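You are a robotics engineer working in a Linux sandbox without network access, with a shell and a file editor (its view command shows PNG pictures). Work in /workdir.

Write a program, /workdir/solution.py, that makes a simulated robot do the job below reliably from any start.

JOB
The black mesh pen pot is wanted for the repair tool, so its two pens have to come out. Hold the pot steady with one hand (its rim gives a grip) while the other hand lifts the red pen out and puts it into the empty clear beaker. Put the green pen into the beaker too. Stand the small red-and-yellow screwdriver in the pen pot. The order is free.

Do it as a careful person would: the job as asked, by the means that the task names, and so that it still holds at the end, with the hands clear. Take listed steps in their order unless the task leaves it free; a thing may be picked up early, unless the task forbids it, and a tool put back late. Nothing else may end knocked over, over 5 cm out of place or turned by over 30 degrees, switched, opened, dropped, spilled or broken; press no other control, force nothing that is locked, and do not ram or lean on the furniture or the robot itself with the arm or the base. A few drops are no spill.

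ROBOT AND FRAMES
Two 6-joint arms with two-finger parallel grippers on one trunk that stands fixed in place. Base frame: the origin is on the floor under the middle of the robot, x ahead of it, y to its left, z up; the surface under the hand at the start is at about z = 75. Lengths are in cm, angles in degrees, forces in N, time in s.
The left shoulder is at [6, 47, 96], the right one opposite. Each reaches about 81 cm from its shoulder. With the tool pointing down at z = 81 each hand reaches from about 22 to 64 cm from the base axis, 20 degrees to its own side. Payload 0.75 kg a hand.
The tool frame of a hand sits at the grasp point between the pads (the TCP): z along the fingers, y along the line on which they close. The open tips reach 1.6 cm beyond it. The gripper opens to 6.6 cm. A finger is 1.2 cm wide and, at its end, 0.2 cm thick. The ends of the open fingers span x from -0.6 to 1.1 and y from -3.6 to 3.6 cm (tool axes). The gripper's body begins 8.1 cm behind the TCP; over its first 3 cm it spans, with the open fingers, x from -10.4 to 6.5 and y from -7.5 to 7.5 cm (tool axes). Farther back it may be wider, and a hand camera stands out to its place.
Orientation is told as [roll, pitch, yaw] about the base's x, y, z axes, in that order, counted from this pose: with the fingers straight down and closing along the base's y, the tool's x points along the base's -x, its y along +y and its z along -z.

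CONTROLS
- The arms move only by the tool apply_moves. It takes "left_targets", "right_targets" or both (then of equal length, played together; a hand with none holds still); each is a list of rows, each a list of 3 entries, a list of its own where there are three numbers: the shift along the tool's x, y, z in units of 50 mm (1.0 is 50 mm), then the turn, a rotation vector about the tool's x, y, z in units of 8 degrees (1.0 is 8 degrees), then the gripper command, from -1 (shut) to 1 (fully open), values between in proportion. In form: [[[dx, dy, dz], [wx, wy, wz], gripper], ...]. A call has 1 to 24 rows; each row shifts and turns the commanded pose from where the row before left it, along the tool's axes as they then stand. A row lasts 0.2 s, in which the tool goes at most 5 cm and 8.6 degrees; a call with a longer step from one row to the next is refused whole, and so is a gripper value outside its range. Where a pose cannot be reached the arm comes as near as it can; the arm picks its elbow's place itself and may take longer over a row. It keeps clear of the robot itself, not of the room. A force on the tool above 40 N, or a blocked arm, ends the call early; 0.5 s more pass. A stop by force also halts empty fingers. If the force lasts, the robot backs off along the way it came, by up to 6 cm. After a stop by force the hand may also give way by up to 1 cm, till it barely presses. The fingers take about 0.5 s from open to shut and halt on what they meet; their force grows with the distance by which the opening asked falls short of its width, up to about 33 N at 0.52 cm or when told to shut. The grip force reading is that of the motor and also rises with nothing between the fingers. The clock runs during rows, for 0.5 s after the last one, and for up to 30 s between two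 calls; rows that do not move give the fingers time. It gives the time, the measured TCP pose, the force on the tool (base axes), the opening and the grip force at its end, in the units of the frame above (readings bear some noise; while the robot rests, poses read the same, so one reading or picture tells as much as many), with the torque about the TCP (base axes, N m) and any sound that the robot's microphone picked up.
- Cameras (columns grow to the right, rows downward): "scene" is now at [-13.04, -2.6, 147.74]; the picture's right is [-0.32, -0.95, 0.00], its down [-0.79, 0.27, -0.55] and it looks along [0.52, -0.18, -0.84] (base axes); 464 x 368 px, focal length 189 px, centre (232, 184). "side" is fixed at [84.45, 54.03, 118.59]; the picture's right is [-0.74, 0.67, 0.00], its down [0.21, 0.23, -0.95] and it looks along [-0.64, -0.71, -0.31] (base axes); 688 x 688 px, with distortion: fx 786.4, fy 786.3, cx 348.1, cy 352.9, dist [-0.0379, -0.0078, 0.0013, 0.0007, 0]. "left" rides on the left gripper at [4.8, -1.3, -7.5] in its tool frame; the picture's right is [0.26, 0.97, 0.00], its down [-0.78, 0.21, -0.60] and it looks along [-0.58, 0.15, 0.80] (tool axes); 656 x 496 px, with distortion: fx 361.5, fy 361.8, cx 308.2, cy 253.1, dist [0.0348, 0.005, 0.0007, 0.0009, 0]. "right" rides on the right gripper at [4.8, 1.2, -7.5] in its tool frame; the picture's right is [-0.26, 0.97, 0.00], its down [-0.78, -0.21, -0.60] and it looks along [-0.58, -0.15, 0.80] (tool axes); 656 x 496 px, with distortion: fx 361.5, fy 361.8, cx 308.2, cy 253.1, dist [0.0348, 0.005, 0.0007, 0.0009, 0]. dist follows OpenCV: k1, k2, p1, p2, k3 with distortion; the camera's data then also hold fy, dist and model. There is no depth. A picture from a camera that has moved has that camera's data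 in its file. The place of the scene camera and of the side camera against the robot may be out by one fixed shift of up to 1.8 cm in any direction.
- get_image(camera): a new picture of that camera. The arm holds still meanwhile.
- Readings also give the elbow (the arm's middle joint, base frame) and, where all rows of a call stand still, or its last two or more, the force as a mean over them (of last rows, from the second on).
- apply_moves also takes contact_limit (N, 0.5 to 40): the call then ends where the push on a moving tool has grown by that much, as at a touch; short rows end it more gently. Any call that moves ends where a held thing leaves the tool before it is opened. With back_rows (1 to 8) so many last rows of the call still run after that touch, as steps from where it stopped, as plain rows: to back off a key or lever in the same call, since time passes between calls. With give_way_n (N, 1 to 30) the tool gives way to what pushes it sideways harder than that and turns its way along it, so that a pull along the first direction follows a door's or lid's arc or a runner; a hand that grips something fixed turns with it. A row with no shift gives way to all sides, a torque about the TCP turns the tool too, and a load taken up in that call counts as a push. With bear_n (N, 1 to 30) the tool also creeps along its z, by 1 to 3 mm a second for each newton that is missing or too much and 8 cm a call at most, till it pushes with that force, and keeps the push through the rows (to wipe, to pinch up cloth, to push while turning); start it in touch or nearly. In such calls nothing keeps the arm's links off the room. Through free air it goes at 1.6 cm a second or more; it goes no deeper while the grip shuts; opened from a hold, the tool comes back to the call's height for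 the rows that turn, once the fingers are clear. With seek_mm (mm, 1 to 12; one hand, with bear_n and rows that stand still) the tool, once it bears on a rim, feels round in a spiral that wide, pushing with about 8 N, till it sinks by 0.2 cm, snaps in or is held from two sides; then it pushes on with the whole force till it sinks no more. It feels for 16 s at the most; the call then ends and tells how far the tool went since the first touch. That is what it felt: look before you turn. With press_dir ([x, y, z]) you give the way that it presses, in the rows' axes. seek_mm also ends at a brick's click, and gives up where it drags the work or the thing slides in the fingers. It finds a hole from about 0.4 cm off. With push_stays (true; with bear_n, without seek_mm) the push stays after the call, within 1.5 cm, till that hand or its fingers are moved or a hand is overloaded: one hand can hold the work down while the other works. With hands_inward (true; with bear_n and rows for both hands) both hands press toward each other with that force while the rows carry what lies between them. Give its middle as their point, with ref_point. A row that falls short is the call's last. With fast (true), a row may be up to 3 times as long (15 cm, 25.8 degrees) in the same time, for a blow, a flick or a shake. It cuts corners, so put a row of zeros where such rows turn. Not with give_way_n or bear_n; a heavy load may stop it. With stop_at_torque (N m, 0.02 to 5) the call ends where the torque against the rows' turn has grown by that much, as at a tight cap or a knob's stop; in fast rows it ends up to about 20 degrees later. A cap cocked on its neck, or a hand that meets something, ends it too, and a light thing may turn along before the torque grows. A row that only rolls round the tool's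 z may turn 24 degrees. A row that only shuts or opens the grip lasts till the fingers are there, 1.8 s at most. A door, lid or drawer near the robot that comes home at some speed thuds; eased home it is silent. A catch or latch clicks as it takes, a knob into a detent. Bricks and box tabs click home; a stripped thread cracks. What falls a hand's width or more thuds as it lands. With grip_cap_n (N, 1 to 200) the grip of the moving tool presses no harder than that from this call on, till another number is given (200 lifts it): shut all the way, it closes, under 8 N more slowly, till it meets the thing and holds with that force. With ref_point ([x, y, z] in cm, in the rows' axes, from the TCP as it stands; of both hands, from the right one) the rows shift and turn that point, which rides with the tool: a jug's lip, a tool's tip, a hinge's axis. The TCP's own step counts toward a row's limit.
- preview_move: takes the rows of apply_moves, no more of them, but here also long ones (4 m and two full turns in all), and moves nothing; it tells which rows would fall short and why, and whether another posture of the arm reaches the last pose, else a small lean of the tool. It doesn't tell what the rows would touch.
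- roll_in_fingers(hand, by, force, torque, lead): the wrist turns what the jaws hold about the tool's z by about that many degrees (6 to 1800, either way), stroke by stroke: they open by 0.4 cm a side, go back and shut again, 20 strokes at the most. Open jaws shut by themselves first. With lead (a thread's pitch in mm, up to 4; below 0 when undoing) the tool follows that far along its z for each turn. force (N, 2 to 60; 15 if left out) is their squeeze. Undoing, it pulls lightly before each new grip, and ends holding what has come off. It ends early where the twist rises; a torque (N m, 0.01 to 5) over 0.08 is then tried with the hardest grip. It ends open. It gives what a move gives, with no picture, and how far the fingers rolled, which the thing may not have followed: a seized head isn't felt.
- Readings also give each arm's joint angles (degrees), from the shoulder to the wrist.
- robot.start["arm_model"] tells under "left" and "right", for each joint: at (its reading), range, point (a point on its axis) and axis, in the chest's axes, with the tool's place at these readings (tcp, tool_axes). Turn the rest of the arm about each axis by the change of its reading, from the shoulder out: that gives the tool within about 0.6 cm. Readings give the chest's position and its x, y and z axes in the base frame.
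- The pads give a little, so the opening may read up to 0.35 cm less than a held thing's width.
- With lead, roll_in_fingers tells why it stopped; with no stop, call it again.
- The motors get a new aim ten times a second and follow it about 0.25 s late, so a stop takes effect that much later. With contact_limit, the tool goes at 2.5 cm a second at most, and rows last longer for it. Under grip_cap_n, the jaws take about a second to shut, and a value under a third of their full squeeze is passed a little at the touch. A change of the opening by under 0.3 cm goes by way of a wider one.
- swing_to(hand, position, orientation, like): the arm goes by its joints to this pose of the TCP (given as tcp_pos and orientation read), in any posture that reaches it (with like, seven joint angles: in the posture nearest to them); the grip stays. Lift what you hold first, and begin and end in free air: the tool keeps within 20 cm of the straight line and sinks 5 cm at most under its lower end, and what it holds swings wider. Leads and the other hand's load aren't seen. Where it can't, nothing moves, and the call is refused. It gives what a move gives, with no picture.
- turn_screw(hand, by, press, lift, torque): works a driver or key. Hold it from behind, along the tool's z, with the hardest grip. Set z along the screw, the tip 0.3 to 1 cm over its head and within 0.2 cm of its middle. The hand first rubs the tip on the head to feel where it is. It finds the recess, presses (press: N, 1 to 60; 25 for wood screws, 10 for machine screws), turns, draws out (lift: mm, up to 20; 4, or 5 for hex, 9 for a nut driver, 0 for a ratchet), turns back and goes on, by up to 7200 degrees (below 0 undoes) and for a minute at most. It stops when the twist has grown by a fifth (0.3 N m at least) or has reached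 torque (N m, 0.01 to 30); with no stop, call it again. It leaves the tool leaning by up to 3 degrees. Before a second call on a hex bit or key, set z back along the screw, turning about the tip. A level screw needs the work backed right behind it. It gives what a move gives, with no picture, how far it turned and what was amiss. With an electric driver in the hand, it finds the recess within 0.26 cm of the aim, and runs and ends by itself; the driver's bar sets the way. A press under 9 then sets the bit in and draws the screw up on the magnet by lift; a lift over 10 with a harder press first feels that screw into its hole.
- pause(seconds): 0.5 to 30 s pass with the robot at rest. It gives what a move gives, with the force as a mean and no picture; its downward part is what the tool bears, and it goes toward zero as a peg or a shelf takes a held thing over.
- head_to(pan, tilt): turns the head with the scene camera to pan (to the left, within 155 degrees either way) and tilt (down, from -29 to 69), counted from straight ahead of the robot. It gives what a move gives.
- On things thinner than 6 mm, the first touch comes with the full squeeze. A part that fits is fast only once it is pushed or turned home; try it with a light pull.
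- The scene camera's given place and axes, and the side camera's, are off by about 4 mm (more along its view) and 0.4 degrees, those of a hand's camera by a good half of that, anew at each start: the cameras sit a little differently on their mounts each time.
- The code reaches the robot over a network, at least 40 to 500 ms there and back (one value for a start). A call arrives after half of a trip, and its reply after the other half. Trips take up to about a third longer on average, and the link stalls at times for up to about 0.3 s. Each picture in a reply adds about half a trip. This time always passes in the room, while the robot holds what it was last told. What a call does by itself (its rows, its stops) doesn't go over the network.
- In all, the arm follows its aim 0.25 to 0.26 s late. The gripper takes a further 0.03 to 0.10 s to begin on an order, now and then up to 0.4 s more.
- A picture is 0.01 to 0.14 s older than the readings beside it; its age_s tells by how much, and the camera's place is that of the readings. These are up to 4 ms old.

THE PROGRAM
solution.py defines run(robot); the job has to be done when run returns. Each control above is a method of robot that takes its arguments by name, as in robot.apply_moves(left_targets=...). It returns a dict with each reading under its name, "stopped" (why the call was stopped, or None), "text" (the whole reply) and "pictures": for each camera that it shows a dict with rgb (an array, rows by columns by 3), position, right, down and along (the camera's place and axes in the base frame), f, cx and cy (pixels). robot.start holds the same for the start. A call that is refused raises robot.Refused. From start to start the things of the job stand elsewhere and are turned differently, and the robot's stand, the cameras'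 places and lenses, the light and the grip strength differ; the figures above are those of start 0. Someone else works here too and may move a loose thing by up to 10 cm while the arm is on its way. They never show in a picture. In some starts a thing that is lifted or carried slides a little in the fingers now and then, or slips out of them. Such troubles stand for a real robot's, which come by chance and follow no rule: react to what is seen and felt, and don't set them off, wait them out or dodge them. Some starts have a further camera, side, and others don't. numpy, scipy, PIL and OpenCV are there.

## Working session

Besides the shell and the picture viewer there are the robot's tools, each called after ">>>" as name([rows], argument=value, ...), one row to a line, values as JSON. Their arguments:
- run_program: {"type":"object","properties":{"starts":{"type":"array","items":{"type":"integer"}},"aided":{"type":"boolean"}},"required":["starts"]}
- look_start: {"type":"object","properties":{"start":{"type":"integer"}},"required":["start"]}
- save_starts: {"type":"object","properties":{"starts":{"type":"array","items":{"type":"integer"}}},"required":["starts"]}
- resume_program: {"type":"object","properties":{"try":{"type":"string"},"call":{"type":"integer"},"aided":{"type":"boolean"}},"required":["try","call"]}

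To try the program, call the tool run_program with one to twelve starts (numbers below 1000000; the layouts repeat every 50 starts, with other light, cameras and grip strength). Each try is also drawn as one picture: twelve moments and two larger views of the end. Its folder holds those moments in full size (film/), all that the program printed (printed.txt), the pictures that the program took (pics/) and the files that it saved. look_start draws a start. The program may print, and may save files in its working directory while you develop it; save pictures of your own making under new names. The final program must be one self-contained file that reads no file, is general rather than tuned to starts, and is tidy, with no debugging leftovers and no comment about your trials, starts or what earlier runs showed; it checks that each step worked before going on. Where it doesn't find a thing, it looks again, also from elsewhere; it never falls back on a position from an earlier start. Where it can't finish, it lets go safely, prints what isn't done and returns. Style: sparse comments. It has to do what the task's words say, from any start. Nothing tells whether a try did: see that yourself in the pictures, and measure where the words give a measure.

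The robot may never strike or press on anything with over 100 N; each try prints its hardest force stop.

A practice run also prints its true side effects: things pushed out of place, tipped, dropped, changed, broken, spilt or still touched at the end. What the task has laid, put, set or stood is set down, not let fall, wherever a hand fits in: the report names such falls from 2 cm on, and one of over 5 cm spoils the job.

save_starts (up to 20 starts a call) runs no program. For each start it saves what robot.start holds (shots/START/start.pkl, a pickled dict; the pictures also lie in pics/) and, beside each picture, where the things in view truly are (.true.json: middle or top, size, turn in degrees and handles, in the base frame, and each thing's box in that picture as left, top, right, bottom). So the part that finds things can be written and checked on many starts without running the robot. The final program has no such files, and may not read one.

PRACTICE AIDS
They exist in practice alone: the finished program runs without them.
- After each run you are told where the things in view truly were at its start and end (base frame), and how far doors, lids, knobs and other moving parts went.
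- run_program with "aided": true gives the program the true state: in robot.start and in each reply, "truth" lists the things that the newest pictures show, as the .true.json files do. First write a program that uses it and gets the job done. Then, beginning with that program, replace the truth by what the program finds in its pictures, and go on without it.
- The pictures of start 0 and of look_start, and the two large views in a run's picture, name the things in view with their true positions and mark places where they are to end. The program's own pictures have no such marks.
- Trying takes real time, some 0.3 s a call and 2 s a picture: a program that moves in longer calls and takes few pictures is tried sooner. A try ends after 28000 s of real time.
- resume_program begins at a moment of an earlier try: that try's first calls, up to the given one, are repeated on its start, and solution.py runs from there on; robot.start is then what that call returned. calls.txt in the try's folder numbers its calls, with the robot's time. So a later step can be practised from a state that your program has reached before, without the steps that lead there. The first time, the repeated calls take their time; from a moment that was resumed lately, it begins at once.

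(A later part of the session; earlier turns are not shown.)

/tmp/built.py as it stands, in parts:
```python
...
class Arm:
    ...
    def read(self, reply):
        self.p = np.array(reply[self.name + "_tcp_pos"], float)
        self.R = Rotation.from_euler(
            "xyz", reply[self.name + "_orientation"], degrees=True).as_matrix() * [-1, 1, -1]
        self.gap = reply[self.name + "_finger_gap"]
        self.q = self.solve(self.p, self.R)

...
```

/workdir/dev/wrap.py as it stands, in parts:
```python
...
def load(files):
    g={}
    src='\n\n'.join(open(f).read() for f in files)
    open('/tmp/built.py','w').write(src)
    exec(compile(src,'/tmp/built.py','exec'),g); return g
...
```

>>> run_program(starts=[10,11,12,16,18,19,21], aided=true)

```text
start 10: the program ran to its end; ended at 272 s after 134 calls; force stops 0; side effects: none; picture: runs/027_start10/film.png
truly, at the start (base frame, cm): pen pot middle [26.5, -4.2, 79.9], turned 63.0 degrees; pen middle [27.6, -3.9, 81.4], turned 64.0 degrees; beaker top [25.7, 11.6, 75.4], turned 15.0 degrees; pen middle [25.9, -3.1, 81.4], turned 60.0 degrees; red screwdriver middle [58.1, -12.2, 75.7], turned -151.0 degrees; pen pot top [26.5, -4.2, 75.4], turned 63.0 degrees; lab beaker middle [25.5, 11.6, 79.7], turned 15.0 degrees; thumb stick middle [47.6, -2.0, 78.2], turned to -0.0 degrees (shut 0.0, open 20.0); thumb stick middle [53.7, 1.1, 78.3], turned to -0.0 degrees (shut 0.0, open 20.0); ribbon cable middle [50.4, -4.3, 77.7], turned to 0.1 degrees (shut 0.0, open 50.0); opened gamepad middle [51.6, -1.7, 76.6], turned -90.0 degrees; worn battery pack middle [46.8, -4.4, 75.3], turned -34.0 degrees; ribbon loop middle [52.1, -5.3, 78.1], turned to -0.0 degrees (shut 0.0, open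 50.0); flex tail middle [57.3, -2.4, 78.4], turned to -0.0 degrees (shut 0.0, open 50.0); flex contact pad middle [54.6, -7.7, 78.3], turned to 1.5 degrees (shut 0.0, open 50.0); key board middle [55.6, -4.1, 77.2], turned -90.0 degrees
truly, at the end (base frame, cm): pen pot middle [26.5, -3.9, 79.9], turned 64.0 degrees; pen middle [27.3, 11.8, 82.0], turned 19.0 degrees; beaker top [25.7, 11.6, 75.4], turned 15.0 degrees; pen middle [26.2, 10.7, 81.5], turned -34.0 degrees; red screwdriver middle [26.3, -4.4, 79.8], turned 89.0 degrees; pen pot top [26.5, -3.9, 75.4], turned 64.0 degrees; cordless soldering iron middle [47.8, 41.7, 76.2], turned -90.0 degrees; soldering tray middle [51.5, 41.0, 75.7], turned -90.0 degrees; tweezer leg middle [47.8, -21.1, 75.5], turned to -0.0 degrees (shut 0.0, open 4.0); pair of tweezers middle [48.2, -19.9, 75.5], turned -134.0 degrees; green circuit board middle [54.2, 36.0, 75.6], turned -90.0 degrees; inner frame middle [54.3, -19.3, 75.7], turned -123.0 degrees; lab beaker middle [25.5, 11.5, 79.7], turned 15.0 degrees; red circuit board middle [46.5, -57.0, 75.3], turned -90.0 degrees
truly, parts that move: thumb stick turns from 0 (shut) to 20 (open) degrees: -0 at the start, -0 to -0 on the way, -0 at the end; thumb stick turns from 0 (shut) to 20 (open) degrees: -0 at the start, -0 to -0 on the way, -0 at the end; ribbon cable turns from 0 (shut) to 50 (open) degrees: 0.1 at the start, 0.1 to 0.1 on the way, 0.1 at the end; ribbon loop turns from 0 (shut) to 50 (open) degrees: -0 at the start, -0 to -0 on the way, -0 at the end; flex tail turns from 0 (shut) to 50 (open) degrees: -0 at the start, -0 to -0 on the way, -0 at the end; flex contact pad turns from 0 (shut) to 50 (open) degrees: 1.5 at the start, 1.5 to 1.6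 on the way, 1.6 at the end; tweezer leg turns from 0 (shut) to 4 (open) degrees: -0 at the start, -0 to -0 on the way, -0 at the end; swivel cap turns from 0 (shut) to 360 (open) degrees: -0 at the start, -0.3 to -0 on the way, -0.1 at the end
134 Done: both pens are in the beaker and the screwdriver stands in the pen pot.

start 11: the program ran to its end; ended at 337 s after 143 calls; force stops 0; side effects: none; picture: runs/027_start11/film.png
truly, at the start (base frame, cm): pen pot middle [25.4, 3.3, 79.9], turned 118.0 degrees; pen middle [25.8, 4.4, 81.4], turned 118.0 degrees; beaker top [32.3, 24.1, 75.4], turned 71.0 degrees; pen middle [24.2, 3.4, 81.4], turned 115.0 degrees; red screwdriver middle [53.1, -7.2, 75.7], turned -151.0 degrees; pen pot top [25.4, 3.3, 75.4], turned 118.0 degrees; lab beaker middle [32.2, 23.9, 79.7], turned 71.0 degrees; thumb stick middle [42.6, 3.0, 78.2], turned to -0.0 degrees (shut 0.0, open 20.0); ribbon cable middle [45.4, 0.7, 77.7], turned to 0.1 degrees (shut 0.0, open 50.0); worn battery pack middle [41.8, 0.6, 75.3], turned -34.0 degrees; pair of tweezers middle [43.2, -14.9, 75.5], turned -134.0 degrees; ribbon loop middle [47.1, -0.3, 78.1], turned to -0.0 degrees (shut 0.0, open 50.0); tweezer leg middle [42.8, -16.1, 75.5], turned to -0.0 degrees (shut 0.0, open 4.0); flex contact pad middle [49.6, -2.6, 78.3], turned to 1.5 degrees (shut 0.0, open 50.0); swivel cap middle [47.9, -10.1, 75.8], turned to -0.0 degrees (shut 0.0, open 360.0); opened gamepad middle [46.6, 3.4, 76.6], turned -90.0 degrees
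truly, at the end (base frame, cm): pen pot middle [25.8, 3.8, 79.9], turned 118.0 degrees; pen middle [33.8, 22.2, 82.4], turned -58.0 degrees; beaker top [32.5, 23.9, 75.4], turned 70.0 degrees; pen middle [31.8, 25.5, 82.0], turned 147.0 degrees; red screwdriver middle [26.0, 4.6, 80.3], turned 102.0 degrees; pen pot top [25.8, 3.8, 75.4], turned 118.0 degrees; lab beaker middle [32.5, 23.8, 79.7], turned 70.0 degrees; green circuit board middle [49.2, 41.0, 75.6], turned -90.0 degrees; cordless soldering iron middle [42.8, 46.7, 76.2], turned -90.0 degrees; soldering tray middle [46.5, 46.0, 75.7], turned -90.0 degrees; swivel cap middle [25.5, 7.2, 85.6], turned to -0.1 degrees (shut 0.0, open 360.0); red circuit board middle [41.5, -52.0, 75.3], turned -90.0 degrees; tweezer leg middle [42.8, -16.1, 75.5], turned to -0.0 degrees (shut 0.0, open 4.0); test key middle [58.7, -42.4, 76.8], slid to -0.0 (shut 0.0, open 0.2); pair of tweezers middle [43.2, -14.9, 75.5], turned -134.0 degrees; battery tester middle [61.2, -40.0, 75.9], turned -90.0 degrees
truly, parts that move: thumb stick turns from 0 (shut) to 20 (open) degrees: -0 at the start, -0 to -0 on the way, -0 at the end; ribbon cable turns from 0 (shut) to 50 (open) degrees: 0.1 at the start, 0.1 to 0.1 on the way, 0.1 at the end; ribbon loop turns from 0 (shut) to 50 (open) degrees: -0 at the start, -0 to -0 on the way, -0 at the end; tweezer leg turns from 0 (shut) to 4 (open) degrees: -0 at the start, -0 to -0 on the way, -0 at the end; flex contact pad turns from 0 (shut) to 50 (open) degrees: 1.5 at the start, 1.5 to 1.5 on the way, 1.5 at the end; swivel cap turns from 0 (shut) to 360 (open) degrees: -0 at the start, -0.2 to -0 on the way, -0.1 at the end; thumb stick turns from 0 (shut) to 20 (open)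 degrees: -0 at the start, -0 to -0 on the way, -0 at the end; thumb stick turns from 0 (shut) to 20 (open) degrees: -0 at the start, -0 to -0 on the way, -0 at the end
143 Done: both pens are in the beaker and the screwdriver stands in the pen pot.

start 12: the program ran to its end; ended at 342 s after 153 calls; force stops 0; side effects: none; picture: runs/027_start12/film.png
truly, at the start (base frame, cm): pen pot middle [27.0, -9.1, 79.9], turned 134.0 degrees; pen middle [27.1, -8.0, 81.4], turned 135.0 degrees; beaker top [31.7, 8.0, 75.4], turned -55.0 degrees; pen middle [25.8, -9.3, 81.4], turned 131.0 degrees; red screwdriver middle [53.1, -12.2, 75.7], turned -151.0 degrees; pen pot top [27.0, -9.1, 75.4], turned 134.0 degrees; lab beaker middle [31.6, 8.1, 79.7], turned -55.0 degrees; thumb stick middle [42.6, -2.0, 78.2], turned to -0.0 degrees (shut 0.0, open 20.0); pair of tweezers middle [43.2, -19.9, 75.5], turned -134.0 degrees; tweezer leg middle [42.8, -21.1, 75.5], turned to -0.0 degrees (shut 0.0, open 4.0); thumb stick middle [48.7, 1.1, 78.3], turned to -0.0 degrees (shut 0.0, open 20.0); ribbon cable middle [45.4, -4.3, 77.7], turned to 0.1 degrees (shut 0.0, open 50.0); worn battery pack middle [41.8, -4.4, 75.3], turned -34.0 degrees; opened gamepad middle [46.6, -1.7, 76.6], turned -90.0 degrees; ribbon loop middle [47.1, -5.3, 78.1], turned to -0.0 degrees (shut 0.0, open 50.0); swivel cap middle [47.9, -15.1, 75.8], turned to -0.0 degrees (shut 0.0, open 360.0)
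truly, at the end (base frame, cm): pen pot middle [26.9, -9.2, 79.9], turned 133.0 degrees; pen middle [30.9, 9.7, 82.0], turned 146.0 degrees; beaker top [31.7, 8.0, 75.4], turned -55.0 degrees; pen middle [30.3, 7.0, 82.1], turned -128.0 degrees; red screwdriver middle [26.1, -9.8, 79.9], turned 89.0 degrees; pen pot top [26.9, -9.2, 75.4], turned 133.0 degrees; cordless soldering iron middle [42.8, 41.7, 76.2], turned -90.0 degrees; soldering tray middle [46.5, 41.0, 75.7], turned -90.0 degrees; green circuit board middle [49.2, 36.0, 75.6], turned -90.0 degrees; tweezer leg middle [42.8, -21.1, 75.5], turned to -0.0 degrees (shut 0.0, open 4.0); pair of tweezers middle [43.2, -19.9, 75.5], turned -134.0 degrees; inner frame middle [49.3, -19.3, 75.7], turned -123.0 degrees; swivel cap middle [26.2, -6.5, 84.8], turned to 3.1 degrees (shut 0.0, open 360.0); test key middle [58.7, -47.4, 76.8], slid to -0.0 (shut 0.0, open 0.2); red circuit board middle [41.5, -57.0, 75.3], turned -90.0 degrees; blue circuit board middle [58.5, 39.0, 75.3], turned -90.0 degrees
truly, parts that move: thumb stick turns from 0 (shut) to 20 (open) degrees: -0 at the start, -0 to -0 on the way, -0 at the end; tweezer leg turns from 0 (shut) to 4 (open) degrees: -0 at the start, -0 to -0 on the way, -0 at the end; thumb stick turns from 0 (shut) to 20 (open) degrees: -0 at the start, -0 to -0 on the way, -0 at the end; ribbon cable turns from 0 (shut) to 50 (open) degrees: 0.1 at the start, 0.1 to 0.1 on the way, 0.1 at the end; ribbon loop turns from 0 (shut) to 50 (open) degrees: -0 at the start, -0 to -0 on the way, -0 at the end; swivel cap turns from 0 (shut) to 360 (open) degrees: -0 at the start, -0 to 3.1 on the way, 3.1 at the end; iron's power key slides from 0 (shut) to 2 (open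) mm: -0 at the start, -0 to -0 on the way, -0 at the end; test key slides from 0 (shut) to 2 (open) mm: -0 at the start, -0 to -0 on the way, -0 at the end
37 Setback: the green pen is not where it was.
153 Done: both pens are in the beaker and the screwdriver stands in the pen pot.

start 16: the program ran to its end; ended at 359 s after 155 calls; force stops 0; side effects: none; picture: runs/027_start16/film.png
truly, at the start (base frame, cm): pen pot middle [25.8, -10.8, 79.9], turned 157.0 degrees; pen middle [25.5, -9.7, 81.4], turned 157.0 degrees; beaker top [23.9, 21.6, 75.4], turned -7.0 degrees; pen middle [24.8, -11.4, 81.4], turned 154.0 degrees; red screwdriver middle [53.1, -12.2, 75.7], turned -151.0 degrees; pen pot top [25.8, -10.8, 75.4], turned 157.0 degrees; lab beaker middle [23.7, 21.6, 79.7], turned -7.0 degrees; tweezer leg middle [42.8, -21.1, 75.5], turned to -0.0 degrees (shut 0.0, open 4.0); pair of tweezers middle [43.2, -19.9, 75.5], turned -134.0 degrees; thumb stick middle [42.6, -2.0, 78.2], turned to -0.0 degrees (shut 0.0, open 20.0); inner frame middle [49.3, -19.3, 75.7], turned -123.0 degrees; thumb stick middle [48.7, 1.1, 78.3], turned to -0.0 degrees (shut 0.0, open 20.0); swivel cap middle [47.9, -15.1, 75.8], turned to -0.0 degrees (shut 0.0, open 360.0); ribbon cable middle [45.4, -4.3, 77.7], turned to 0.1 degrees (shut 0.0, open 50.0); worn battery pack middle [41.8, -4.4, 75.3], turned -34.0 degrees; opened gamepad middle [46.6, -1.6, 76.6], turned -90.0 degrees
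truly, at the end (base frame, cm): pen pot middle [25.8, -10.7, 79.9], turned 156.0 degrees; pen middle [24.9, 20.6, 82.0], turned -64.0 degrees; beaker top [23.9, 21.6, 75.4], turned -7.0 degrees; pen middle [23.7, 19.7, 82.2], turned -93.0 degrees; red screwdriver middle [26.4, -10.8, 79.9], turned 160.0 degrees; pen pot top [25.8, -10.7, 75.4], turned 156.0 degrees; cordless soldering iron middle [42.8, 41.7, 76.2], turned -90.0 degrees; soldering tray middle [46.5, 41.0, 75.7], turned -90.0 degrees; green circuit board middle [49.2, 36.0, 75.6], turned -90.0 degrees; lab beaker middle [23.7, 21.6, 79.7], turned -7.0 degrees; tweezer leg middle [42.8, -21.1, 75.5], turned to -0.0 degrees (shut 0.0, open 4.0); pair of tweezers middle [43.2, -19.9, 75.5], turned -134.0 degrees; swivel cap middle [23.2, -9.7, 84.8], turned to -0.2 degrees (shut 0.0, open 360.0); inner frame middle [49.3, -19.3, 75.7], turned -123.0 degrees; blue circuit board middle [58.5, 39.0, 75.3], turned -90.0 degrees; test key middle [58.7, -47.4, 76.8], slid to -0.0 (shut 0.0, open 0.2)
truly, parts that move: tweezer leg turns from 0 (shut) to 4 (open) degrees: -0 at the start, -0 to -0 on the way, -0 at the end; thumb stick turns from 0 (shut) to 20 (open) degrees: -0 at the start, -0 to -0 on the way, -0 at the end; thumb stick turns from 0 (shut) to 20 (open) degrees: -0 at the start, -0 to -0 on the way, -0 at the end; swivel cap turns from 0 (shut) to 360 (open) degrees: -0 at the start, -0.2 to 0.3 on the way, -0.2 at the end; ribbon cable turns from 0 (shut) to 50 (open) degrees: 0.1 at the start, 0.1 to 0.1 on the way, 0.1 at the end; ribbon loop turns from 0 (shut) to 50 (open) degrees: -0 at the start, -0 to -0 on the way, -0 at the end; flex tail turns from 0 (shut) to 50 (open) degrees: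 -0 at the start, -0 to -0 on the way, -0 at the end; flex contact pad turns from 0 (shut) to 50 (open) degrees: 1.5 at the start, 1.5 to 1.5 on the way, 1.5 at the end
81 Setback: the fingers missed the red pen.
155 Done: both pens are in the beaker and the screwdriver stands in the pen pot.

start 18: the program ran to its end; ended at 317 s after 140 calls; force stops 0; side effects: none; picture: runs/027_start18/film.png
truly, at the start (base frame, cm): pen pot middle [27.0, -9.0, 79.9], turned -170.0 degrees; pen middle [26.1, -8.3, 81.4], turned -169.0 degrees; beaker top [32.6, 19.0, 75.4], turned 176.0 degrees; pen middle [26.5, -10.1, 81.4], turned -173.0 degrees; red screwdriver middle [53.1, -7.2, 75.7], turned -151.0 degrees; pen pot top [27.0, -9.0, 75.4], turned -170.0 degrees; thumb stick middle [42.6, 3.0, 78.2], turned to -0.0 degrees (shut 0.0, open 20.0); lab beaker middle [32.8, 19.0, 79.7], turned 176.0 degrees; ribbon cable middle [45.4, 0.7, 77.7], turned to 0.1 degrees (shut 0.0, open 50.0); thumb stick middle [48.7, 6.1, 78.3], turned to -0.0 degrees (shut 0.0, open 20.0); ribbon loop middle [47.1, -0.3, 78.1], turned to -0.0 degrees (shut 0.0, open 50.0); worn battery pack middle [41.8, 0.6, 75.3], turned -34.0 degrees; opened gamepad middle [46.6, 3.3, 76.6], turned -90.0 degrees; flex contact pad middle [49.6, -2.7, 78.3], turned to 1.5 degrees (shut 0.0, open 50.0); flex tail middle [52.3, 2.6, 78.4], turned to -0.0 degrees (shut 0.0, open 50.0); key board middle [50.6, 0.9, 77.2], turned -90.0 degrees
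truly, at the end (base frame, cm): pen pot middle [26.8, -8.8, 79.9], turned -171.0 degrees; pen middle [33.3, 17.3, 82.2], turned -64.0 degrees; beaker top [32.6, 19.0, 75.4], turned 176.0 degrees; pen middle [31.8, 18.8, 81.6], turned -138.0 degrees; red screwdriver middle [26.5, -8.4, 80.2], turned 97.0 degrees; pen pot top [26.8, -8.8, 75.4], turned -171.0 degrees; lab beaker middle [32.8, 19.0, 79.7], turned 176.0 degrees; cordless soldering iron middle [42.8, 46.7, 76.2], turned -90.0 degrees; green circuit board middle [49.2, 41.0, 75.6], turned -90.0 degrees; soldering tray middle [46.5, 46.0, 75.7], turned -90.0 degrees; red circuit board middle [41.5, -52.0, 75.3], turned -90.0 degrees; tweezer leg middle [42.8, -16.1, 75.5], turned to -0.0 degrees (shut 0.0, open 4.0); swivel cap middle [26.1, -5.7, 85.4], turned to 1.3 degrees (shut 0.0, open 360.0); test key middle [58.7, -42.4, 76.8], slid to -0.0 (shut 0.0, open 0.2); pair of tweezers middle [43.2, -14.9, 75.5], turned -134.0 degrees; battery tester middle [61.2, -40.0, 75.9], turned -90.0 degrees
truly, parts that move: thumb stick turns from 0 (shut) to 20 (open) degrees: -0 at the start, -0 to -0 on the way, -0 at the end; ribbon cable turns from 0 (shut) to 50 (open) degrees: 0.1 at the start, 0.1 to 0.1 on the way, 0.1 at the end; thumb stick turns from 0 (shut) to 20 (open) degrees: -0 at the start, -0 to -0 on the way, -0 at the end; ribbon loop turns from 0 (shut) to 50 (open) degrees: -0 at the start, -0 to -0 on the way, -0 at the end; flex contact pad turns from 0 (shut) to 50 (open) degrees: 1.5 at the start, 1.5 to 1.7 on the way, 1.7 at the end; flex tail turns from 0 (shut) to 50 (open) degrees: -0 at the start, -0 to -0 on the way, -0 at the end; thumb stick turns from 0 (shut) to 20 (open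) degrees: -0 at the start, -0 to -0 on the way, -0 at the end; tweezer leg turns from 0 (shut) to 4 (open) degrees: -0 at the start, -0 to -0 on the way, -0 at the end
140 Done: both pens are in the beaker and the screwdriver stands in the pen pot.

start 19: the program ran to its end; ended at 316 s after 141 calls; force stops 0; side effects: none; picture: runs/027_start19/film.png
truly, at the start (base frame, cm): pen pot middle [32.5, -4.9, 79.9], turned 78.0 degrees; pen middle [33.5, -4.4, 81.4], turned 78.0 degrees; beaker top [30.5, 13.2, 75.4], turned 174.0 degrees; pen middle [31.7, -4.0, 81.4], turned 75.0 degrees; red screwdriver middle [53.1, -7.2, 75.7], turned -151.0 degrees; pen pot top [32.5, -4.9, 75.4], turned 78.0 degrees; lab beaker middle [30.7, 13.2, 79.7], turned 174.0 degrees; thumb stick middle [42.6, 3.0, 78.2], turned to -0.0 degrees (shut 0.0, open 20.0); thumb stick middle [48.7, 6.1, 78.3], turned to -0.0 degrees (shut 0.0, open 20.0); ribbon cable middle [45.4, 0.7, 77.7], turned to 0.1 degrees (shut 0.0, open 50.0); opened gamepad middle [46.6, 3.3, 76.6], turned -90.0 degrees; worn battery pack middle [41.8, 0.6, 75.3], turned -34.0 degrees; ribbon loop middle [47.1, -0.3, 78.1], turned to -0.0 degrees (shut 0.0, open 50.0); flex tail middle [52.3, 2.6, 78.4], turned to -0.0 degrees (shut 0.0, open 50.0); key board middle [50.6, 0.9, 77.2], turned -90.0 degrees; flex contact pad middle [49.6, -2.7, 78.3], turned to 1.5 degrees (shut 0.0, open 50.0)
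truly, at the end (base frame, cm): pen pot middle [32.3, -4.8, 79.9], turned 78.0 degrees; pen middle [30.1, 11.1, 82.3], turned -105.0 degrees; beaker top [30.5, 13.2, 75.4], turned 174.0 degrees; pen middle [28.8, 13.2, 82.1], turned -165.0 degrees; red screwdriver middle [32.8, -5.0, 79.8], turned 152.0 degrees; pen pot top [32.3, -4.8, 75.4], turned 78.0 degrees; iron's power key middle [42.8, 46.6, 77.2], slid to -0.0 (shut 0.0, open 0.2); cordless soldering iron middle [42.8, 46.7, 76.2], turned -90.0 degrees; green circuit board middle [49.2, 41.0, 75.6], turned -90.0 degrees; soldering tray middle [46.5, 46.0, 75.7], turned -90.0 degrees; red circuit board middle [41.5, -52.0, 75.3], turned -90.0 degrees; lab beaker middle [30.7, 13.2, 79.7], turned 174.0 degrees; test key middle [58.7, -42.4, 76.8], slid to -0.0 (shut 0.0, open 0.2); tweezer leg middle [42.8, -16.1, 75.5], turned to -0.0 degrees (shut 0.0, open 4.0); pair of tweezers middle [43.2, -14.9, 75.5], turned -134.0 degrees; swivel cap middle [29.9, -3.6, 84.8], turned to 14.1 degrees (shut 0.0, open 360.0)
truly, parts that move: thumb stick turns from 0 (shut) to 20 (open) degrees: -0 at the start, -0 to -0 on the way, -0 at the end; thumb stick turns from 0 (shut) to 20 (open) degrees: -0 at the start, -0 to -0 on the way, -0 at the end; ribbon cable turns from 0 (shut) to 50 (open) degrees: 0.1 at the start, 0.1 to 0.1 on the way, 0.1 at the end; ribbon loop turns from 0 (shut) to 50 (open) degrees: -0 at the start, -0 to -0 on the way, -0 at the end; flex tail turns from 0 (shut) to 50 (open) degrees: -0 at the start, -0 to -0 on the way, -0 at the end; flex contact pad turns from 0 (shut) to 50 (open) degrees: 1.5 at the start, 1.5 to 1.5 on the way, 1.5 at the end; test key slides from 0 (shut)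 to 2 (open) mm: -0 at the start, -0 to -0 on the way, -0 at the end; tweezer leg turns from 0 (shut) to 4 (open) degrees: -0 at the start, -0 to -0 on the way, -0 at the end
141 Done: both pens are in the beaker and the screwdriver stands in the pen pot.

start 21: the program ran to its end; ended at 372 s after 170 calls; force stops 2, the hardest at 40 N; side effects: none; picture: runs/027_start21/film.png
truly, at the start (base frame, cm): pen pot middle [31.9, 2.6, 79.9], turned -60.0 degrees; pen middle [31.5, 1.5, 81.4], turned -59.0 degrees; beaker top [26.4, 22.9, 75.4], turned 27.0 degrees; pen middle [33.1, 2.5, 81.4], turned -63.0 degrees; red screwdriver middle [53.1, -12.2, 75.7], turned -151.0 degrees; pen pot top [31.9, 2.6, 75.4], turned -60.0 degrees; lab beaker middle [26.2, 22.8, 79.7], turned 27.0 degrees; thumb stick middle [42.6, -2.0, 78.2], turned to -0.0 degrees (shut 0.0, open 20.0); ribbon cable middle [45.4, -4.3, 77.7], turned to 0.1 degrees (shut 0.0, open 50.0); ribbon loop middle [47.1, -5.3, 78.1], turned to -0.0 degrees (shut 0.0, open 50.0); worn battery pack middle [41.8, -4.4, 75.3], turned -34.0 degrees; flex contact pad middle [49.6, -7.6, 78.3], turned to 1.5 degrees (shut 0.0, open 50.0); pair of tweezers middle [43.2, -19.9, 75.5], turned -134.0 degrees; tweezer leg middle [42.8, -21.1, 75.5], turned to -0.0 degrees (shut 0.0, open 4.0); swivel cap middle [47.9, -15.1, 75.8], turned to -0.0 degrees (shut 0.0, open 360.0); thumb stick middle [48.7, 1.1, 78.3], turned to -0.0 degrees (shut 0.0, open 20.0)
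truly, at the end (base frame, cm): pen pot middle [32.2, 2.7, 79.9], turned -54.0 degrees; pen middle [26.2, 21.8, 81.5], turned -136.0 degrees; beaker top [26.3, 22.8, 75.4], turned 28.0 degrees; pen middle [24.6, 21.7, 82.1], turned -122.0 degrees; red screwdriver middle [32.3, 3.4, 80.2], turned 90.0 degrees; pen pot top [32.2, 2.7, 75.4], turned -54.0 degrees; iron's power key middle [42.8, 41.6, 77.2], slid to -0.0 (shut 0.0, open 0.2); lab beaker middle [26.1, 22.8, 79.7], turned 28.0 degrees; cordless soldering iron middle [42.8, 41.7, 76.2], turned -90.0 degrees; soldering tray middle [46.5, 41.0, 75.7], turned -90.0 degrees; green circuit board middle [49.2, 36.0, 75.6], turned -90.0 degrees; swivel cap middle [32.3, 6.0, 85.6], turned to 0.5 degrees (shut 0.0, open 360.0); tweezer leg middle [42.8, -21.1, 75.5], turned to -0.0 degrees (shut 0.0, open 4.0); pair of tweezers middle [43.2, -19.9, 75.5], turned -134.0 degrees; inner frame middle [49.2, -19.4, 75.7], turned -123.0 degrees; red circuit board middle [41.5, -57.0, 75.3], turned -90.0 degrees
truly, parts that move: thumb stick turns from 0 (shut) to 20 (open) degrees: -0 at the start, -0 to -0 on the way, -0 at the end; ribbon cable turns from 0 (shut) to 50 (open) degrees: 0.1 at the start, 0.1 to 0.1 on the way, 0.1 at the end; ribbon loop turns from 0 (shut) to 50 (open) degrees: -0 at the start, -0 to -0 on the way, -0 at the end; flex contact pad turns from 0 (shut) to 50 (open) degrees: 1.5 at the start, 1.5 to 1.7 on the way, 1.7 at the end; tweezer leg turns from 0 (shut) to 4 (open) degrees: -0 at the start, -0 to -0 on the way, -0 at the end; swivel cap turns from 0 (shut) to 360 (open) degrees: -0 at the start, -0.8 to 0.5 on the way, 0.5 at the end; thumb stick turns from 0 (shut) to 20 (open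) degrees: -0 at the start, -0 to -0 on the way, -0 at the end; iron's power key slides from 0 (shut) to 2 (open) mm: -0 at the start, -0 to -0 on the way, -0 at the end
102 Setback: the right arm stopped: stopped in row 3 (right hand): the force on the tool passed its limit at 40 N 
111 Setback: the right arm stopped: stopped in row 3 (right hand): the force on the tool passed its limit at 40 N 
170 Done: both pens are in the beaker and the screwdriver stands in the pen pot.
```

```bash
cd /workdir; grep -n -E "^(9[0-9]|10[0-9]|11[0-9]|12[0-5]) " runs/027_start21/trace.txt | cut -c1-170 | head -70
```

```text
106:90       grip left 2.6 gap 2.55 0.1
107:91       glide left [31.36  7.15 88.6 ] err [-0.06  0.06 -0.17] F [0.0, -1.9, -7.9] gap 2.55
108:91 stand right
109:94     held green pen cover 106 s 12.2 pv 17
110:96     beaker  q [0.73] [27.   22.5  74.71] d [-0.37  0.22 -0.05] tilt [-0.3 -2.5  0.4]
111:96     held green pen cover 100 s 12.3 pv 18
112:98 close_in right cost 5.7 
113:99     held green pen cover 87 s 12.3 pv 18
114:99     beaker  q [0.56] [26.89 22.41 74.69] d [-0.11 -0.08 -0.16] tilt [ 0.1 -2.5  0.3]
115:100       glide right [21.49 18.34 99.68] err [-0.26  0.07 -0.29] F [5.1, 27.7, 1.2] gap 0.78
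116:101       glide right [23.26 20.5  91.04] err [ 0.29 -0.14 -0.07] F [-7.3, -34.1, -2.9] gap 0.78
117:102   [call 102 apply_moves stopped in row 3 (right hand): the force on the tool passed its limit at 40 N (the readings are from after the stop); the commanded pose i
118:102 PRINT Setback: the right arm stopped: stopped in row 3 (right hand): the force on the tool passed its limit at 40 N (the readings are from after the stop); the co
119:103       glide right [21.49 18.34 99.68] err [ 0.09 -0.09 -1.22] F [1.7, 4.4, -7.2] gap 0.78
120:103 stand right
121:104     held green pen cover 90 s 12.3 pv 18
122:106     beaker  q [0.74] [26.82 22.31 74.59] d [-0.07 -0.11 -0.25] tilt [ 0.1 -2.   0.3]
123:106     held green pen cover 94 s 12.3 pv 18
124:107 close_in right cost 4.5 
125:108     held green pen cover 90 s 12.3 pv 18
126:108     beaker  q [0.52] [26.61 22.4  74.72] d [-0.21  0.1  -0.08] tilt [-0.2 -2.   0. ]
127:109       glide right [23.84 17.83 99.86] err [-0.31  0.04 -0.15] F [-2.1, -6.1, 1.0] gap 0.78
128:110       glide right [23.91 19.89 91.28] err [0.33 0.09 0.09] F [-7.3, -33.4, -2.5] gap 0.78
129:111   [call 111 apply_moves stopped in row 3 (right hand): the force on the tool passed its limit at 40 N (the readings are from after the stop); the commanded pose i
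130:111 PRINT Setback: the right arm stopped: stopped in row 3 (right hand): the force on the tool passed its limit at 40 N (the readings are from after the stop); the co
131:112       glide right [23.84 17.83 99.86] err [-0.2  -0.05 -1.23] F [-0.4, 0.0, -9.1] gap 0.78
132:112 stand right
133:113     held green pen cover 94 s 12.4 pv 18
134:115     beaker  q [0.66] [26.64 22.33 74.81] d [ 0.03 -0.08 -0.05] tilt [-0.3 -1.4  0.2]
135:115     held green pen cover 90 s 12.4 pv 18
136:116 close_in right cost 6.7 
137:117     held green pen cover 91 s 12.4 pv 18
138:117     beaker  q [0.49] [26.49 22.31 74.8 ] d [-0.15 -0.02 -0.11] tilt [-0.1 -1.6  0. ]
139:118       glide right [23.48 16.79 99.79] err [-0.15  0.07 -0.17] F [-1.2, -4.8, 2.7] gap 0.78
140:119       glide right [24.17 19.14 91.19] err [-0.11  0.05 -0.  ] F [-6.6, -23.8, -0.3] gap 0.78
141:120       glide right [24.15 19.37 90.47] err [0.07 0.01 0.08] F [-0.8, -0.9, 6.0] gap 0.78
142:121       glide right [24.23 19.56 89.75] err [ 0.12 -0.06 -0.09] F [-7.2, -28.3, -1.5] gap 0.78
143:122       glide right [24.32 19.74 89.03] err [0.04 0.11 0.14] F [-4.3, -17.8, 2.2] gap 0.78
144:123       glide right [24.41 19.93 88.3 ] err [-0.06 -0.09 -0.14] F [-8.2, -29.3, 0.2] gap 0.78
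145:124       grip right 1.9 gap 1.86 0.1
146:125       glide right [23.77 18.04 92.76] err [ 0.12 -0.17 -0.23] F [8.4, 29.4, -1.9] gap 1.86
```

```bash
cd /workdir; cat src/g_plan.py
```

```text
# ---------------------------------------------------------------- planning

RIM_GAP, PEN_GAP, TABLE_GAP, LOOK_GAP = 2.6, 1.6, 2.2, 4.6
# The fingertips meet the table when they seem this far above a lying rod's underside.
TOUCH = 0.27
# By the pivot in degrees: a cost for how badly the hand's camera sees a held rod and its goal.
BLINDNESS = (-50, -22, 0, 8, 25, 55), (2.8, 4.5, 0.7, 0, 0, 1)


class Plans:
    """Candidate poses, as arrays with one entry for each; indexing selects among them."""

    def __init__(self, **fields):
        vars(self).update(fields)

    def __getitem__(self, index):
        return Plans(**{name: values[index] for name, values in vars(self).items()})

    def best(self, count):
        """Cheap but varied ones: each is marked down for the cheaper ones that are turned alike."""
        plans = self[np.isfinite(self.cost)]
        cells = np.round(2.5 * plans.R[..., ::2]).reshape(-1, 6) @ 7 ** np.arange(6)
        order = np.lexsort((plans.cost, cells))
        rank = np.arange(len(order)) - np.searchsorted(cells[order], cells[order])
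        return plans[order[np.argsort(plans.cost[order] + 200 / count * rank)[:count]]]

    def least(self):
        return self.cost.min(initial=np.inf)

    def first(self, purpose):
        if self.least() == np.inf:
            raise NoRoom(f"no free pose {purpose}")
        return self[np.argmin(self.cost)]


def penalty(value, poor, wanted):
    """A cost that rises from 0 at the wanted value through 1 at the poor one."""
    return (shortfall(value, wanted) / (wanted - poor)) ** 2


def barrier(value, least, wanted):
    return np.where(value > least, penalty(value, least, wanted), np.inf)


class Bench:
    """What is known of the things and the arms, and the poses that it leaves free."""

    def __init__(self, robot):
        self.robot = robot
        self.left, self.right = Arm(robot, "left"), Arm(robot, "right")
        self.left.other, self.right.other = self.right, self.left
        self.vessels = self.pot, self.beaker = pen_pot(), beaker()
        self.pens, self.driver = [pen("red pen", RED), pen("green pen", GREEN)], screwdriver()
        self.red, self.rods = self.pens[0], self.pens + [self.driver]
        self.unconfirmed = set()
        self.holder = None

    def contents(self, vessel):
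        return [rod for rod in self.rods if rod.place is vessel]

    @staticmethod
    def padded(arm, q, gap=None):
        """The arm's spheres, grown by what its unknown tilt may add."""
        centres, radii = arm.spheres(q, gap)
        lever = norm(centres - arm.forward(q)[0][..., None, :], axis=-1)
        return centres, radii + np.minimum(0.06 * lever, 1)

    def room(self, arm, q, gap=None, close=False, alone=False):
        """Clearance at postures; with `close` the fingers and load may come near the work."""
        centres, radii = self.padded(arm, q, gap)
        x, y, z = np.moveaxis(centres, -1, 0)
        free = np.minimum(z - TABLE, outside(CLUTTER_FRONT - x, z - CLUTTER_TOP))
        for vessel in self.vessels:
            if vessel.foot is None:
                free = np.minimum(free, outside(STAND_FRONT - x, z - TABLE - 14))
                continue
            aside = norm(centres[..., :2] - vessel.foot[:2], axis=-1) - vessel.radius
            above = z - vessel.foot[2] - vessel.height
            free = np.minimum(free, outside(aside, above) if close else outside(aside - 1, above - 2))
            for top in (rod.spheres()[-4:] for rod in self.contents(vessel)):
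                free = np.minimum(free, (distances(centres, top[:, :3]) - top[:, 3]).min(-1))
        if close:
            free[..., FINGERS_AND_LOAD] = np.inf
        for limit in (outside(x - STAND_FRONT, z - STAND_TOP), outside(60 - x, 25 - y), 76 - x):
            free = np.minimum(free, limit)
        if not alone:
            others, sizes = self.padded(arm.other, arm.other.q)
            free = np.minimum(free, (distances(centres, others) - sizes).min(-1))
        own = distances(centres[..., HOUSING, :], centres[..., FOREARM, :]).min((-1, -2)) - 5
        return np.minimum((free - radii).min(-1), own)

    def route(self, arm, goal, gap):
        """Corners of a free way in joint space to a posture."""
        t = np.linspace(0, 1, 17)[1:, None]
        ends = np.array([arm.q, goal])
        given = self.room(arm, ends, gap)
        for count, scatter in ((1, 0), (50, 0.15), (120, 0.3), (200, 0.5)):
            share = RNG.uniform(0.15, 0.85, (count, 1))
            via = arm.q + share * (goal - arm.q) + scatter * RNG.normal(size=(count, 6)) / EFFORT ** 0.5
            paths = np.concatenate([arm.q + t * (via[:, None] - arm.q),
                                    via[:, None] + t * (goal - via[:, None])], 1)
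            away = distances(arm.forward(paths)[0], arm.forward(ends)[0])
            wanted = np.minimum((given - 0.3 + 0.2 * away).min(-1), 2.0)
            fine = (self.room(arm, paths, gap) > wanted).all(1) & (arm.leeway(via) > -3 * DEG)
            if fine.any():
                length = norm((via[:, None] - ends) * EFFORT, axis=-1).sum(1)
                return [via[np.argmin(np.where(fine, length, np.inf))], goal]
        raise NoRoom(f"no free way for the {arm.name} arm")

    def rate(self, arm, plans, gap, alone=False):
        """Add the arm's share to the costs: at the entry, the pose itself and along the exit."""
        stations = [plans.entry] + [share * plans.exit for share in np.linspace(0, 1, 5)]
        plans.q = arm.solve(plans.p[:, None] + np.stack(stations, 1), plans.R[:, None])
        plans.cost = (plans.cost + 2 * barrier(arm.leeway(plans.q).min(1), 0, 15 * DEG)
                      + barrier(-np.ptp(plans.q, axis=1).max(1), -70 * DEG, -30 * DEG)
                      + 0.3 * norm((plans.q[:, 0] - arm.q) * EFFORT, axis=1))
        plans = plans.best(1500)
        plans.cost += 4 * barrier(self.room(arm, plans.q, gap, True, alone).min(1), 0, 2.2)
        return plans

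    def eye_cost(self, arm, p, R, point):
        """A cost for the other arm's standing between a hand's camera and a point."""
        eye = (p + R @ arm.eye)[:, None]
        line = point + np.linspace(0.2, 0.9, 8)[:, None] * (eye - point)
        centres, radii = arm.other.spheres(arm.other.q)
        return 0.5 * shortfall((distances(line, centres) - radii).min((1, 2)), 2.5)

    def view_pose(self, arm, point, distance, leans, near=None, shunned=()):
        """A posture from which the point shows above the fingers, off the shunned directions."""
        n = 3000
        back = heading(azimuths(n), RNG.uniform(*leans, n) * DEG)
        row = -0.48 if arm.load else -0.3
        sight = np.c_[RNG.uniform(-0.1, 0.1, n), np.full(n, row), np.ones(n)] @ arm.sight
        R = frame(-back, RNG.normal(size=(n, 3))) @ inverse(frame(sight, [1, 0, 0]))
        extra = RNG.exponential(0.2, n)
        p = point + back * distance * (1 + extra[:, None]) - R @ arm.eye
        q = arm.solve(p, R)
        cost = (2 * extra + barrier(arm.leeway(q), 0, 10 * DEG) + self.eye_cost(arm, p, R, point)
                + norm((q - (arm.q if near is None else near)) * EFFORT, axis=1))
        for direction in shunned:
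            cost += 3 * shortfall(angle_between(back, direction), 38 * DEG)
        plans = Plans(q=q, R=R, cost=cost).best(500)
        plans.cost += barrier(self.room(arm, plans.q, None if arm.load else FULL_GAP), 0.5, 3)
        return plans.first("to look from").q

    def rim_grasps(self, arm):
        n, pot = 700, self.pot
        radial = heading(azimuths(n))
        along = np.cross(UP, radial) * RNG.choice([-1, 1], (n, 1))
        slant = RNG.uniform(38, 60, (n, 1)) * DEG
        z = np.sin(slant) * along - np.cos(slant) * UP
        R = frame(z, np.cross(radial, z) * RNG.choice([-1, 1], (n, 1)))
        depth = 0.45 + 0.9 * np.cos(slant)
        ahead = depth * np.tan(slant) + 0.2 * (R[:, 2, :1] > 0)
        p = pot.foot + 3.62 * radial + (pot.height - depth) * UP + ahead * along - R @ TIP
        entry = 4.5 * unit(UP - z)
        cost = (2 * shortfall(-slant[:, 0], -45 * DEG)
                + 2 * barrier(finger_room(p, R, RIM_GAP, pot.spheres()), -0.3, 0.15))
        for rod in self.contents(pot):
            clear = finger_room(p + np.array([0, 0.5, 1])[:, None, None] * entry, R, RIM_GAP,
                                rod.spheres(24)[12:]).min(0)
            cost += 2 * barrier(clear, 0.3, 1.5)
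        return self.rate(arm, Plans(p=p, R=R, entry=entry, exit=entry, cost=cost), RIM_GAP, True)

    @staticmethod
    def pinches(arm, rod, z):
        """Pinches across a rod; `pivot` is the angle from the tool's z to the rod's foot."""
        closing = np.cross(z, rod.axis) * RNG.choice([-1, 1], (len(z), 1))
        R, s = frame(z, np.cross(closing, z)), RNG.uniform(*rod.grips, len(z))
        p = rod.at(s) - R @ PINCH
        pivot = np.arctan2(-R[..., 0] @ rod.axis, -z @ rod.axis)
        cost = (barrier(-angle_between(z, -UP), -72 * DEG, -30 * DEG)
                + 3 * barrier(-abs(pivot), -105 * DEG, -45 * DEG) + np.interp(pivot / DEG, *BLINDNESS)
                + barrier(arm.leeway(arm.solve(p, R)), 0, DEG))
        return Plans(p=p, R=R, s=s, pivot=pivot, cost=cost + 0.5 * shortfall(-s, -10.5))

    def table_grasps(self, arm, rod, alone):
        n, across = 1000, unit(np.cross(UP, rod.axis))
        z = -UP @ rotation(RNG.uniform(-50, 50, (n, 1)) * DEG * across)
        plans = self.pinches(arm, rod, z)
        lowest = (plans.p + plans.R @ TIP)[:, 2] - 0.5 * abs(plans.R[:, 2, 0])
        under = rod.at(plans.s)[:, 2] - rod.radius(plans.s) + TOUCH
        plans.p += z * ((under - lowest) / z[:, 2])[:, None]
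        plans.entry, plans.exit = 5 * unit(UP - z), np.tile(7 * UP, (n, 1))
        return self.rate(arm, plans, TABLE_GAP, alone)

    def rod_grasps(self, arm, rod, alone=False):
        n, vessel = 40000, rod.place
        if vessel not in self.vessels:
            return self.table_grasps(arm, rod, alone)
        z = -heading(azimuths(n), np.arccos(RNG.uniform(0.33, 1, n)))
        plans = self.pinches(arm, rod, z)
        aside = RNG.uniform(-1, 1, (n, 3)) * [0.3, 0.6, 0] * RNG.choice([0, 1, 1], (n, 1))
        y, steep = plans.R[..., 1], RNG.choice([0, 0.4, 1, 3], (n, 1))
        plans.p += turned(plans.R, aside)
        plans.entry = 5 * unit(rod.axis + steep * (UP - y * y[:, 2:]))
        plans.exit = np.tile(vessel.foot + (vessel.height + 2.5) * UP - rod.foot, (n, 1))
        plans.cost += norm(aside, axis=1) / 2
        sight = turned(inverse(plans.R), vessel.foot + 2 * UP - plans.p - plans.entry) - arm.eye
        _, down, along = arm.sight @ sight.T
        plans.cost += np.minimum(penalty(np.arctan2(down, along), -34 * DEG, -26 * DEG), 4)
        body = rod.at(np.linspace(*rod.grips, 12) + 0.25)
        plans.cost += 4 * barrier(bite(plans.p, plans.R, PEN_GAP, body), 0.1, 0.65)
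        rim = vessel.spheres()
        rim = rim[norm(rim[:, :3] - rod.at(11), axis=1) < 4]
        plans = plans[finger_room(plans.p, plans.R, PEN_GAP, rim) > 0].best(n)
        way = plans.p + np.array([0, 0.12, 0.25, 0.45])[:, None, None] * plans.entry
        swept = -bite(way, plans.R, PEN_GAP, rim[:, :3]) - rim[0, 3]
        clear = np.minimum(finger_room(way, plans.R, PEN_GAP, rim), swept)
        plans.cost += 2 * barrier(clear.min(0), -0.05, 0.4)
        ends = TIP + [[x, y * (PEN_GAP / 2 + 0.12), 0] for x in (-0.4, 0, 0.4) for y in (-1, 1)]
        ends = plans.p[:, None] + ends @ inverse(plans.R)
        for other in self.contents(vessel):
            top = other.spheres(36)[20:]
            plans.cost += barrier(finger_room(plans.p + plans.entry, plans.R, PEN_GAP, top), 0.3, 1.5)
            passing = norm(np.cross(other.at(other.length) - ends, unit(plans.entry)[:, None]), axis=2)
            plans.cost += 8 * penalty(passing.min(1), 0, 0.8)
            if other is not rod:
                # A finger that comes down along a neighbour just wedges it aside.
                weight = 0.7 + 8 * angle_between(plans.entry, other.axis)
                plans.cost += weight * penalty(finger_room(way, plans.R, PEN_GAP, top).min(0), -1, 0.2)
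                plans.cost += 4 * penalty(-bite(way, plans.R, PEN_GAP, top[:, :3]).max(0), 0, 0.65)
        plans = plans.best(1500)
        plans.cost += self.eye_cost(arm, plans.p + plans.entry, plans.R, rod.at(8)) * (not alone)
        plans = self.rate(arm, plans, PEN_GAP, alone)
        # At these pivots the rod shows only between the fingers, which have to open for a look.
        plans.cost += (plans.pivot < 0) * penalty(self.room(arm, plans.q[:, 0], LOOK_GAP, True, alone), 0, 1)
        return plans

    def placings(self, arm, rod, vessel, alone=False):
        """Poses that stand the held rod on the vessel's floor, leaning toward the rim."""
        n = 10000
        foot = disc(n, vessel.bore - rod.radius(0) - 0.4)
        head = disc(n, vessel.bore - rod.girth - 0.4)
        axis = unit(head + vessel.height * UP - foot)
        R = frame(axis, RNG.normal(size=(n, 3))) @ frame(rod.axis, [0, 1, 0]).T
        margin = vessel.bore - np.maximum(norm(foot, axis=1) + rod.radius(0),
                                          norm(head, axis=1) + rod.girth)
        gate = head * RNG.uniform(size=(n, 1))
        entry = (gate + vessel.height * UP - foot) * (1 + 2 / vessel.height)
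        cost = (2 * barrier(margin, 0.3, 1.3) + 0.25 * (vessel.bore - dot(head, unit(head - foot)))
                + 1.5 * penalty(vessel.bore - norm(gate, axis=1), 1, 2.8))
        foot += vessel.foot + (FLOOR + 0.5) * UP
        plans = Plans(p=foot - R @ rod.foot, R=R, entry=entry,
                      exit=5 * unit(0.6 * UP - R[..., 2]), cost=cost)
        plans.cost += (barrier(-angle_between(R[..., 2], -UP), -80 * DEG, -35 * DEG)
                       + barrier(arm.leeway(arm.solve(plans.p, R)), 0, DEG))
        for neighbour in self.contents(vessel):
            lines = foot + np.linspace(0, 14, 20)[:, None, None, None] * [axis, unit(entry)]
            spheres = neighbour.spheres(20)
            clear = (distances(lines, spheres[:, :3]) - spheres[:, 3]).min((0, 1, 3)) - rod.girth
            plans.cost += 5 * barrier(clear, -0.2, 1.2)
            plans.cost += 2 * barrier(finger_room(plans.p, R, rod.free_gap, spheres[12:]), 0, 1)
        plans = plans.best(2500)
        plans.cost += 2 * barrier(finger_room(plans.p, plans.R, rod.free_gap, vessel.spheres()), 0, 1)
        return self.rate(arm, plans, rod.free_gap, alone)

    def transfers(self, arm, rod, vessel, alone):
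        """Grasps of a rod, rated also by how well it can then be stood in the vessel."""
        plans = self.rod_grasps(arm, rod, alone)
        pivots = np.array([-90, -68, -45, -15, 5, 20, 40, 68, 90]) * DEG
        alone = alone or self.red.place is not self.pot
        costs = [self.placings(arm, rod.carried(pivot), vessel, alone).least() for pivot in pivots]
        plans.cost += 0.7 * np.interp(plans.pivot, pivots, np.minimum(costs, 30))
        return plans

    def holds(self, holder):
        """Grasps of the pot's rim, rated also by the room that they leave the other hand."""
        worker, plans = holder.other, self.rim_grasps(holder).best(150)
        centres, radii = self.padded(holder, plans.q[:, 1], 0.5)

        def beside(options):
            options = options.best(160)
            others, sizes = self.padded(worker, options.q[:, 1:], PEN_GAP)
            clear = [((distances(others, c) - r).min(-1) - sizes).min((1, 2))
                     for c, r in zip(centres, radii)]
            costs = options.cost + 4 * barrier(np.reshape(clear, (len(radii), len(sizes))), 0.7, 2.7)
            return costs.min(1, initial=np.inf)

        placings = self.placings(worker, self.red.carried(25 * DEG), self.beaker, alone=True)
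        unheld = placings.least() + 10 * (self.red.place is self.pot)
        plans.cost += 1.3 * np.minimum(beside(placings), unheld)
        takes = np.array([beside(self.rod_grasps(worker, rod, alone=True))
                          for rod in self.pens if rod.place is self.pot])
        plans.cost += takes.min(0) + 0.5 * np.minimum(takes.max(0), 10)
        return plans
```

```bash
cd /workdir/dev; cat > fr2.py <<'E'
from rp import *
rows=[]
for run in sorted(glob.glob('/workdir/runs/02[1-9]_start*')):
    try: st,log=pickle.load(open(run+'/log.pkl','rb'))
    except Exception: continue
    rb=types.SimpleNamespace(start=st); A={h:Arm(rb,h) for h in('left','right')}
    for i,(n,k,o) in enumerate(log):
        if n!='apply_moves': continue
        h='left' if 'left_targets' in k else 'right'; a=A[h]; a.read(o)
        b=(a.q[2]-a.crook)/DEG; f=norm(o[h+'_ft_force']); rows.append((b,f,a.q[4]/DEG))
        if o['stopped'] and 'force' in o['stopped']: print(run[14:],i+1,h,'bend %.0f wrist %.0f'%(b,a.q[4]/DEG),a.p,o[h+'_ft_force'])
r=np.array(rows)
for lo,hi in((15,22),(22,26),(26,30),(30,35),(35,40),(40,50),(50,70),(70,150)):
    s=r[(r[:,0]>=lo)&(r[:,0]<hi),1]
    if len(s): print(lo,hi,len(s),np.percentile(s,[50,90,99,100]).round())
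E
python fr2.py
```

```text
023_start38 109 left bend 80 wrist 64 [25.18  1.64 93.55] [0.4, -9.0, 2.1]
027_start21 102 right bend 22 wrist 56 [23.35 20.38 90.71] [4.4, 18.1, 4.4]
027_start21 111 right bend 28 wrist 52 [23.93 19.86 90.91] [-4.2, -21.0, -2.8]
15 22 10 [32. 35. 35. 35.]
22 26 17 [28. 35. 36. 36.]
26 30 29 [30. 34. 38. 38.]
30 35 55 [27. 33. 35. 36.]
35 40 158 [25. 31. 34. 35.]
40 50 456 [21. 28. 31. 35.]
50 70 1459 [14. 23. 27. 30.]
70 150 3334 [10. 18. 22. 29.]
```

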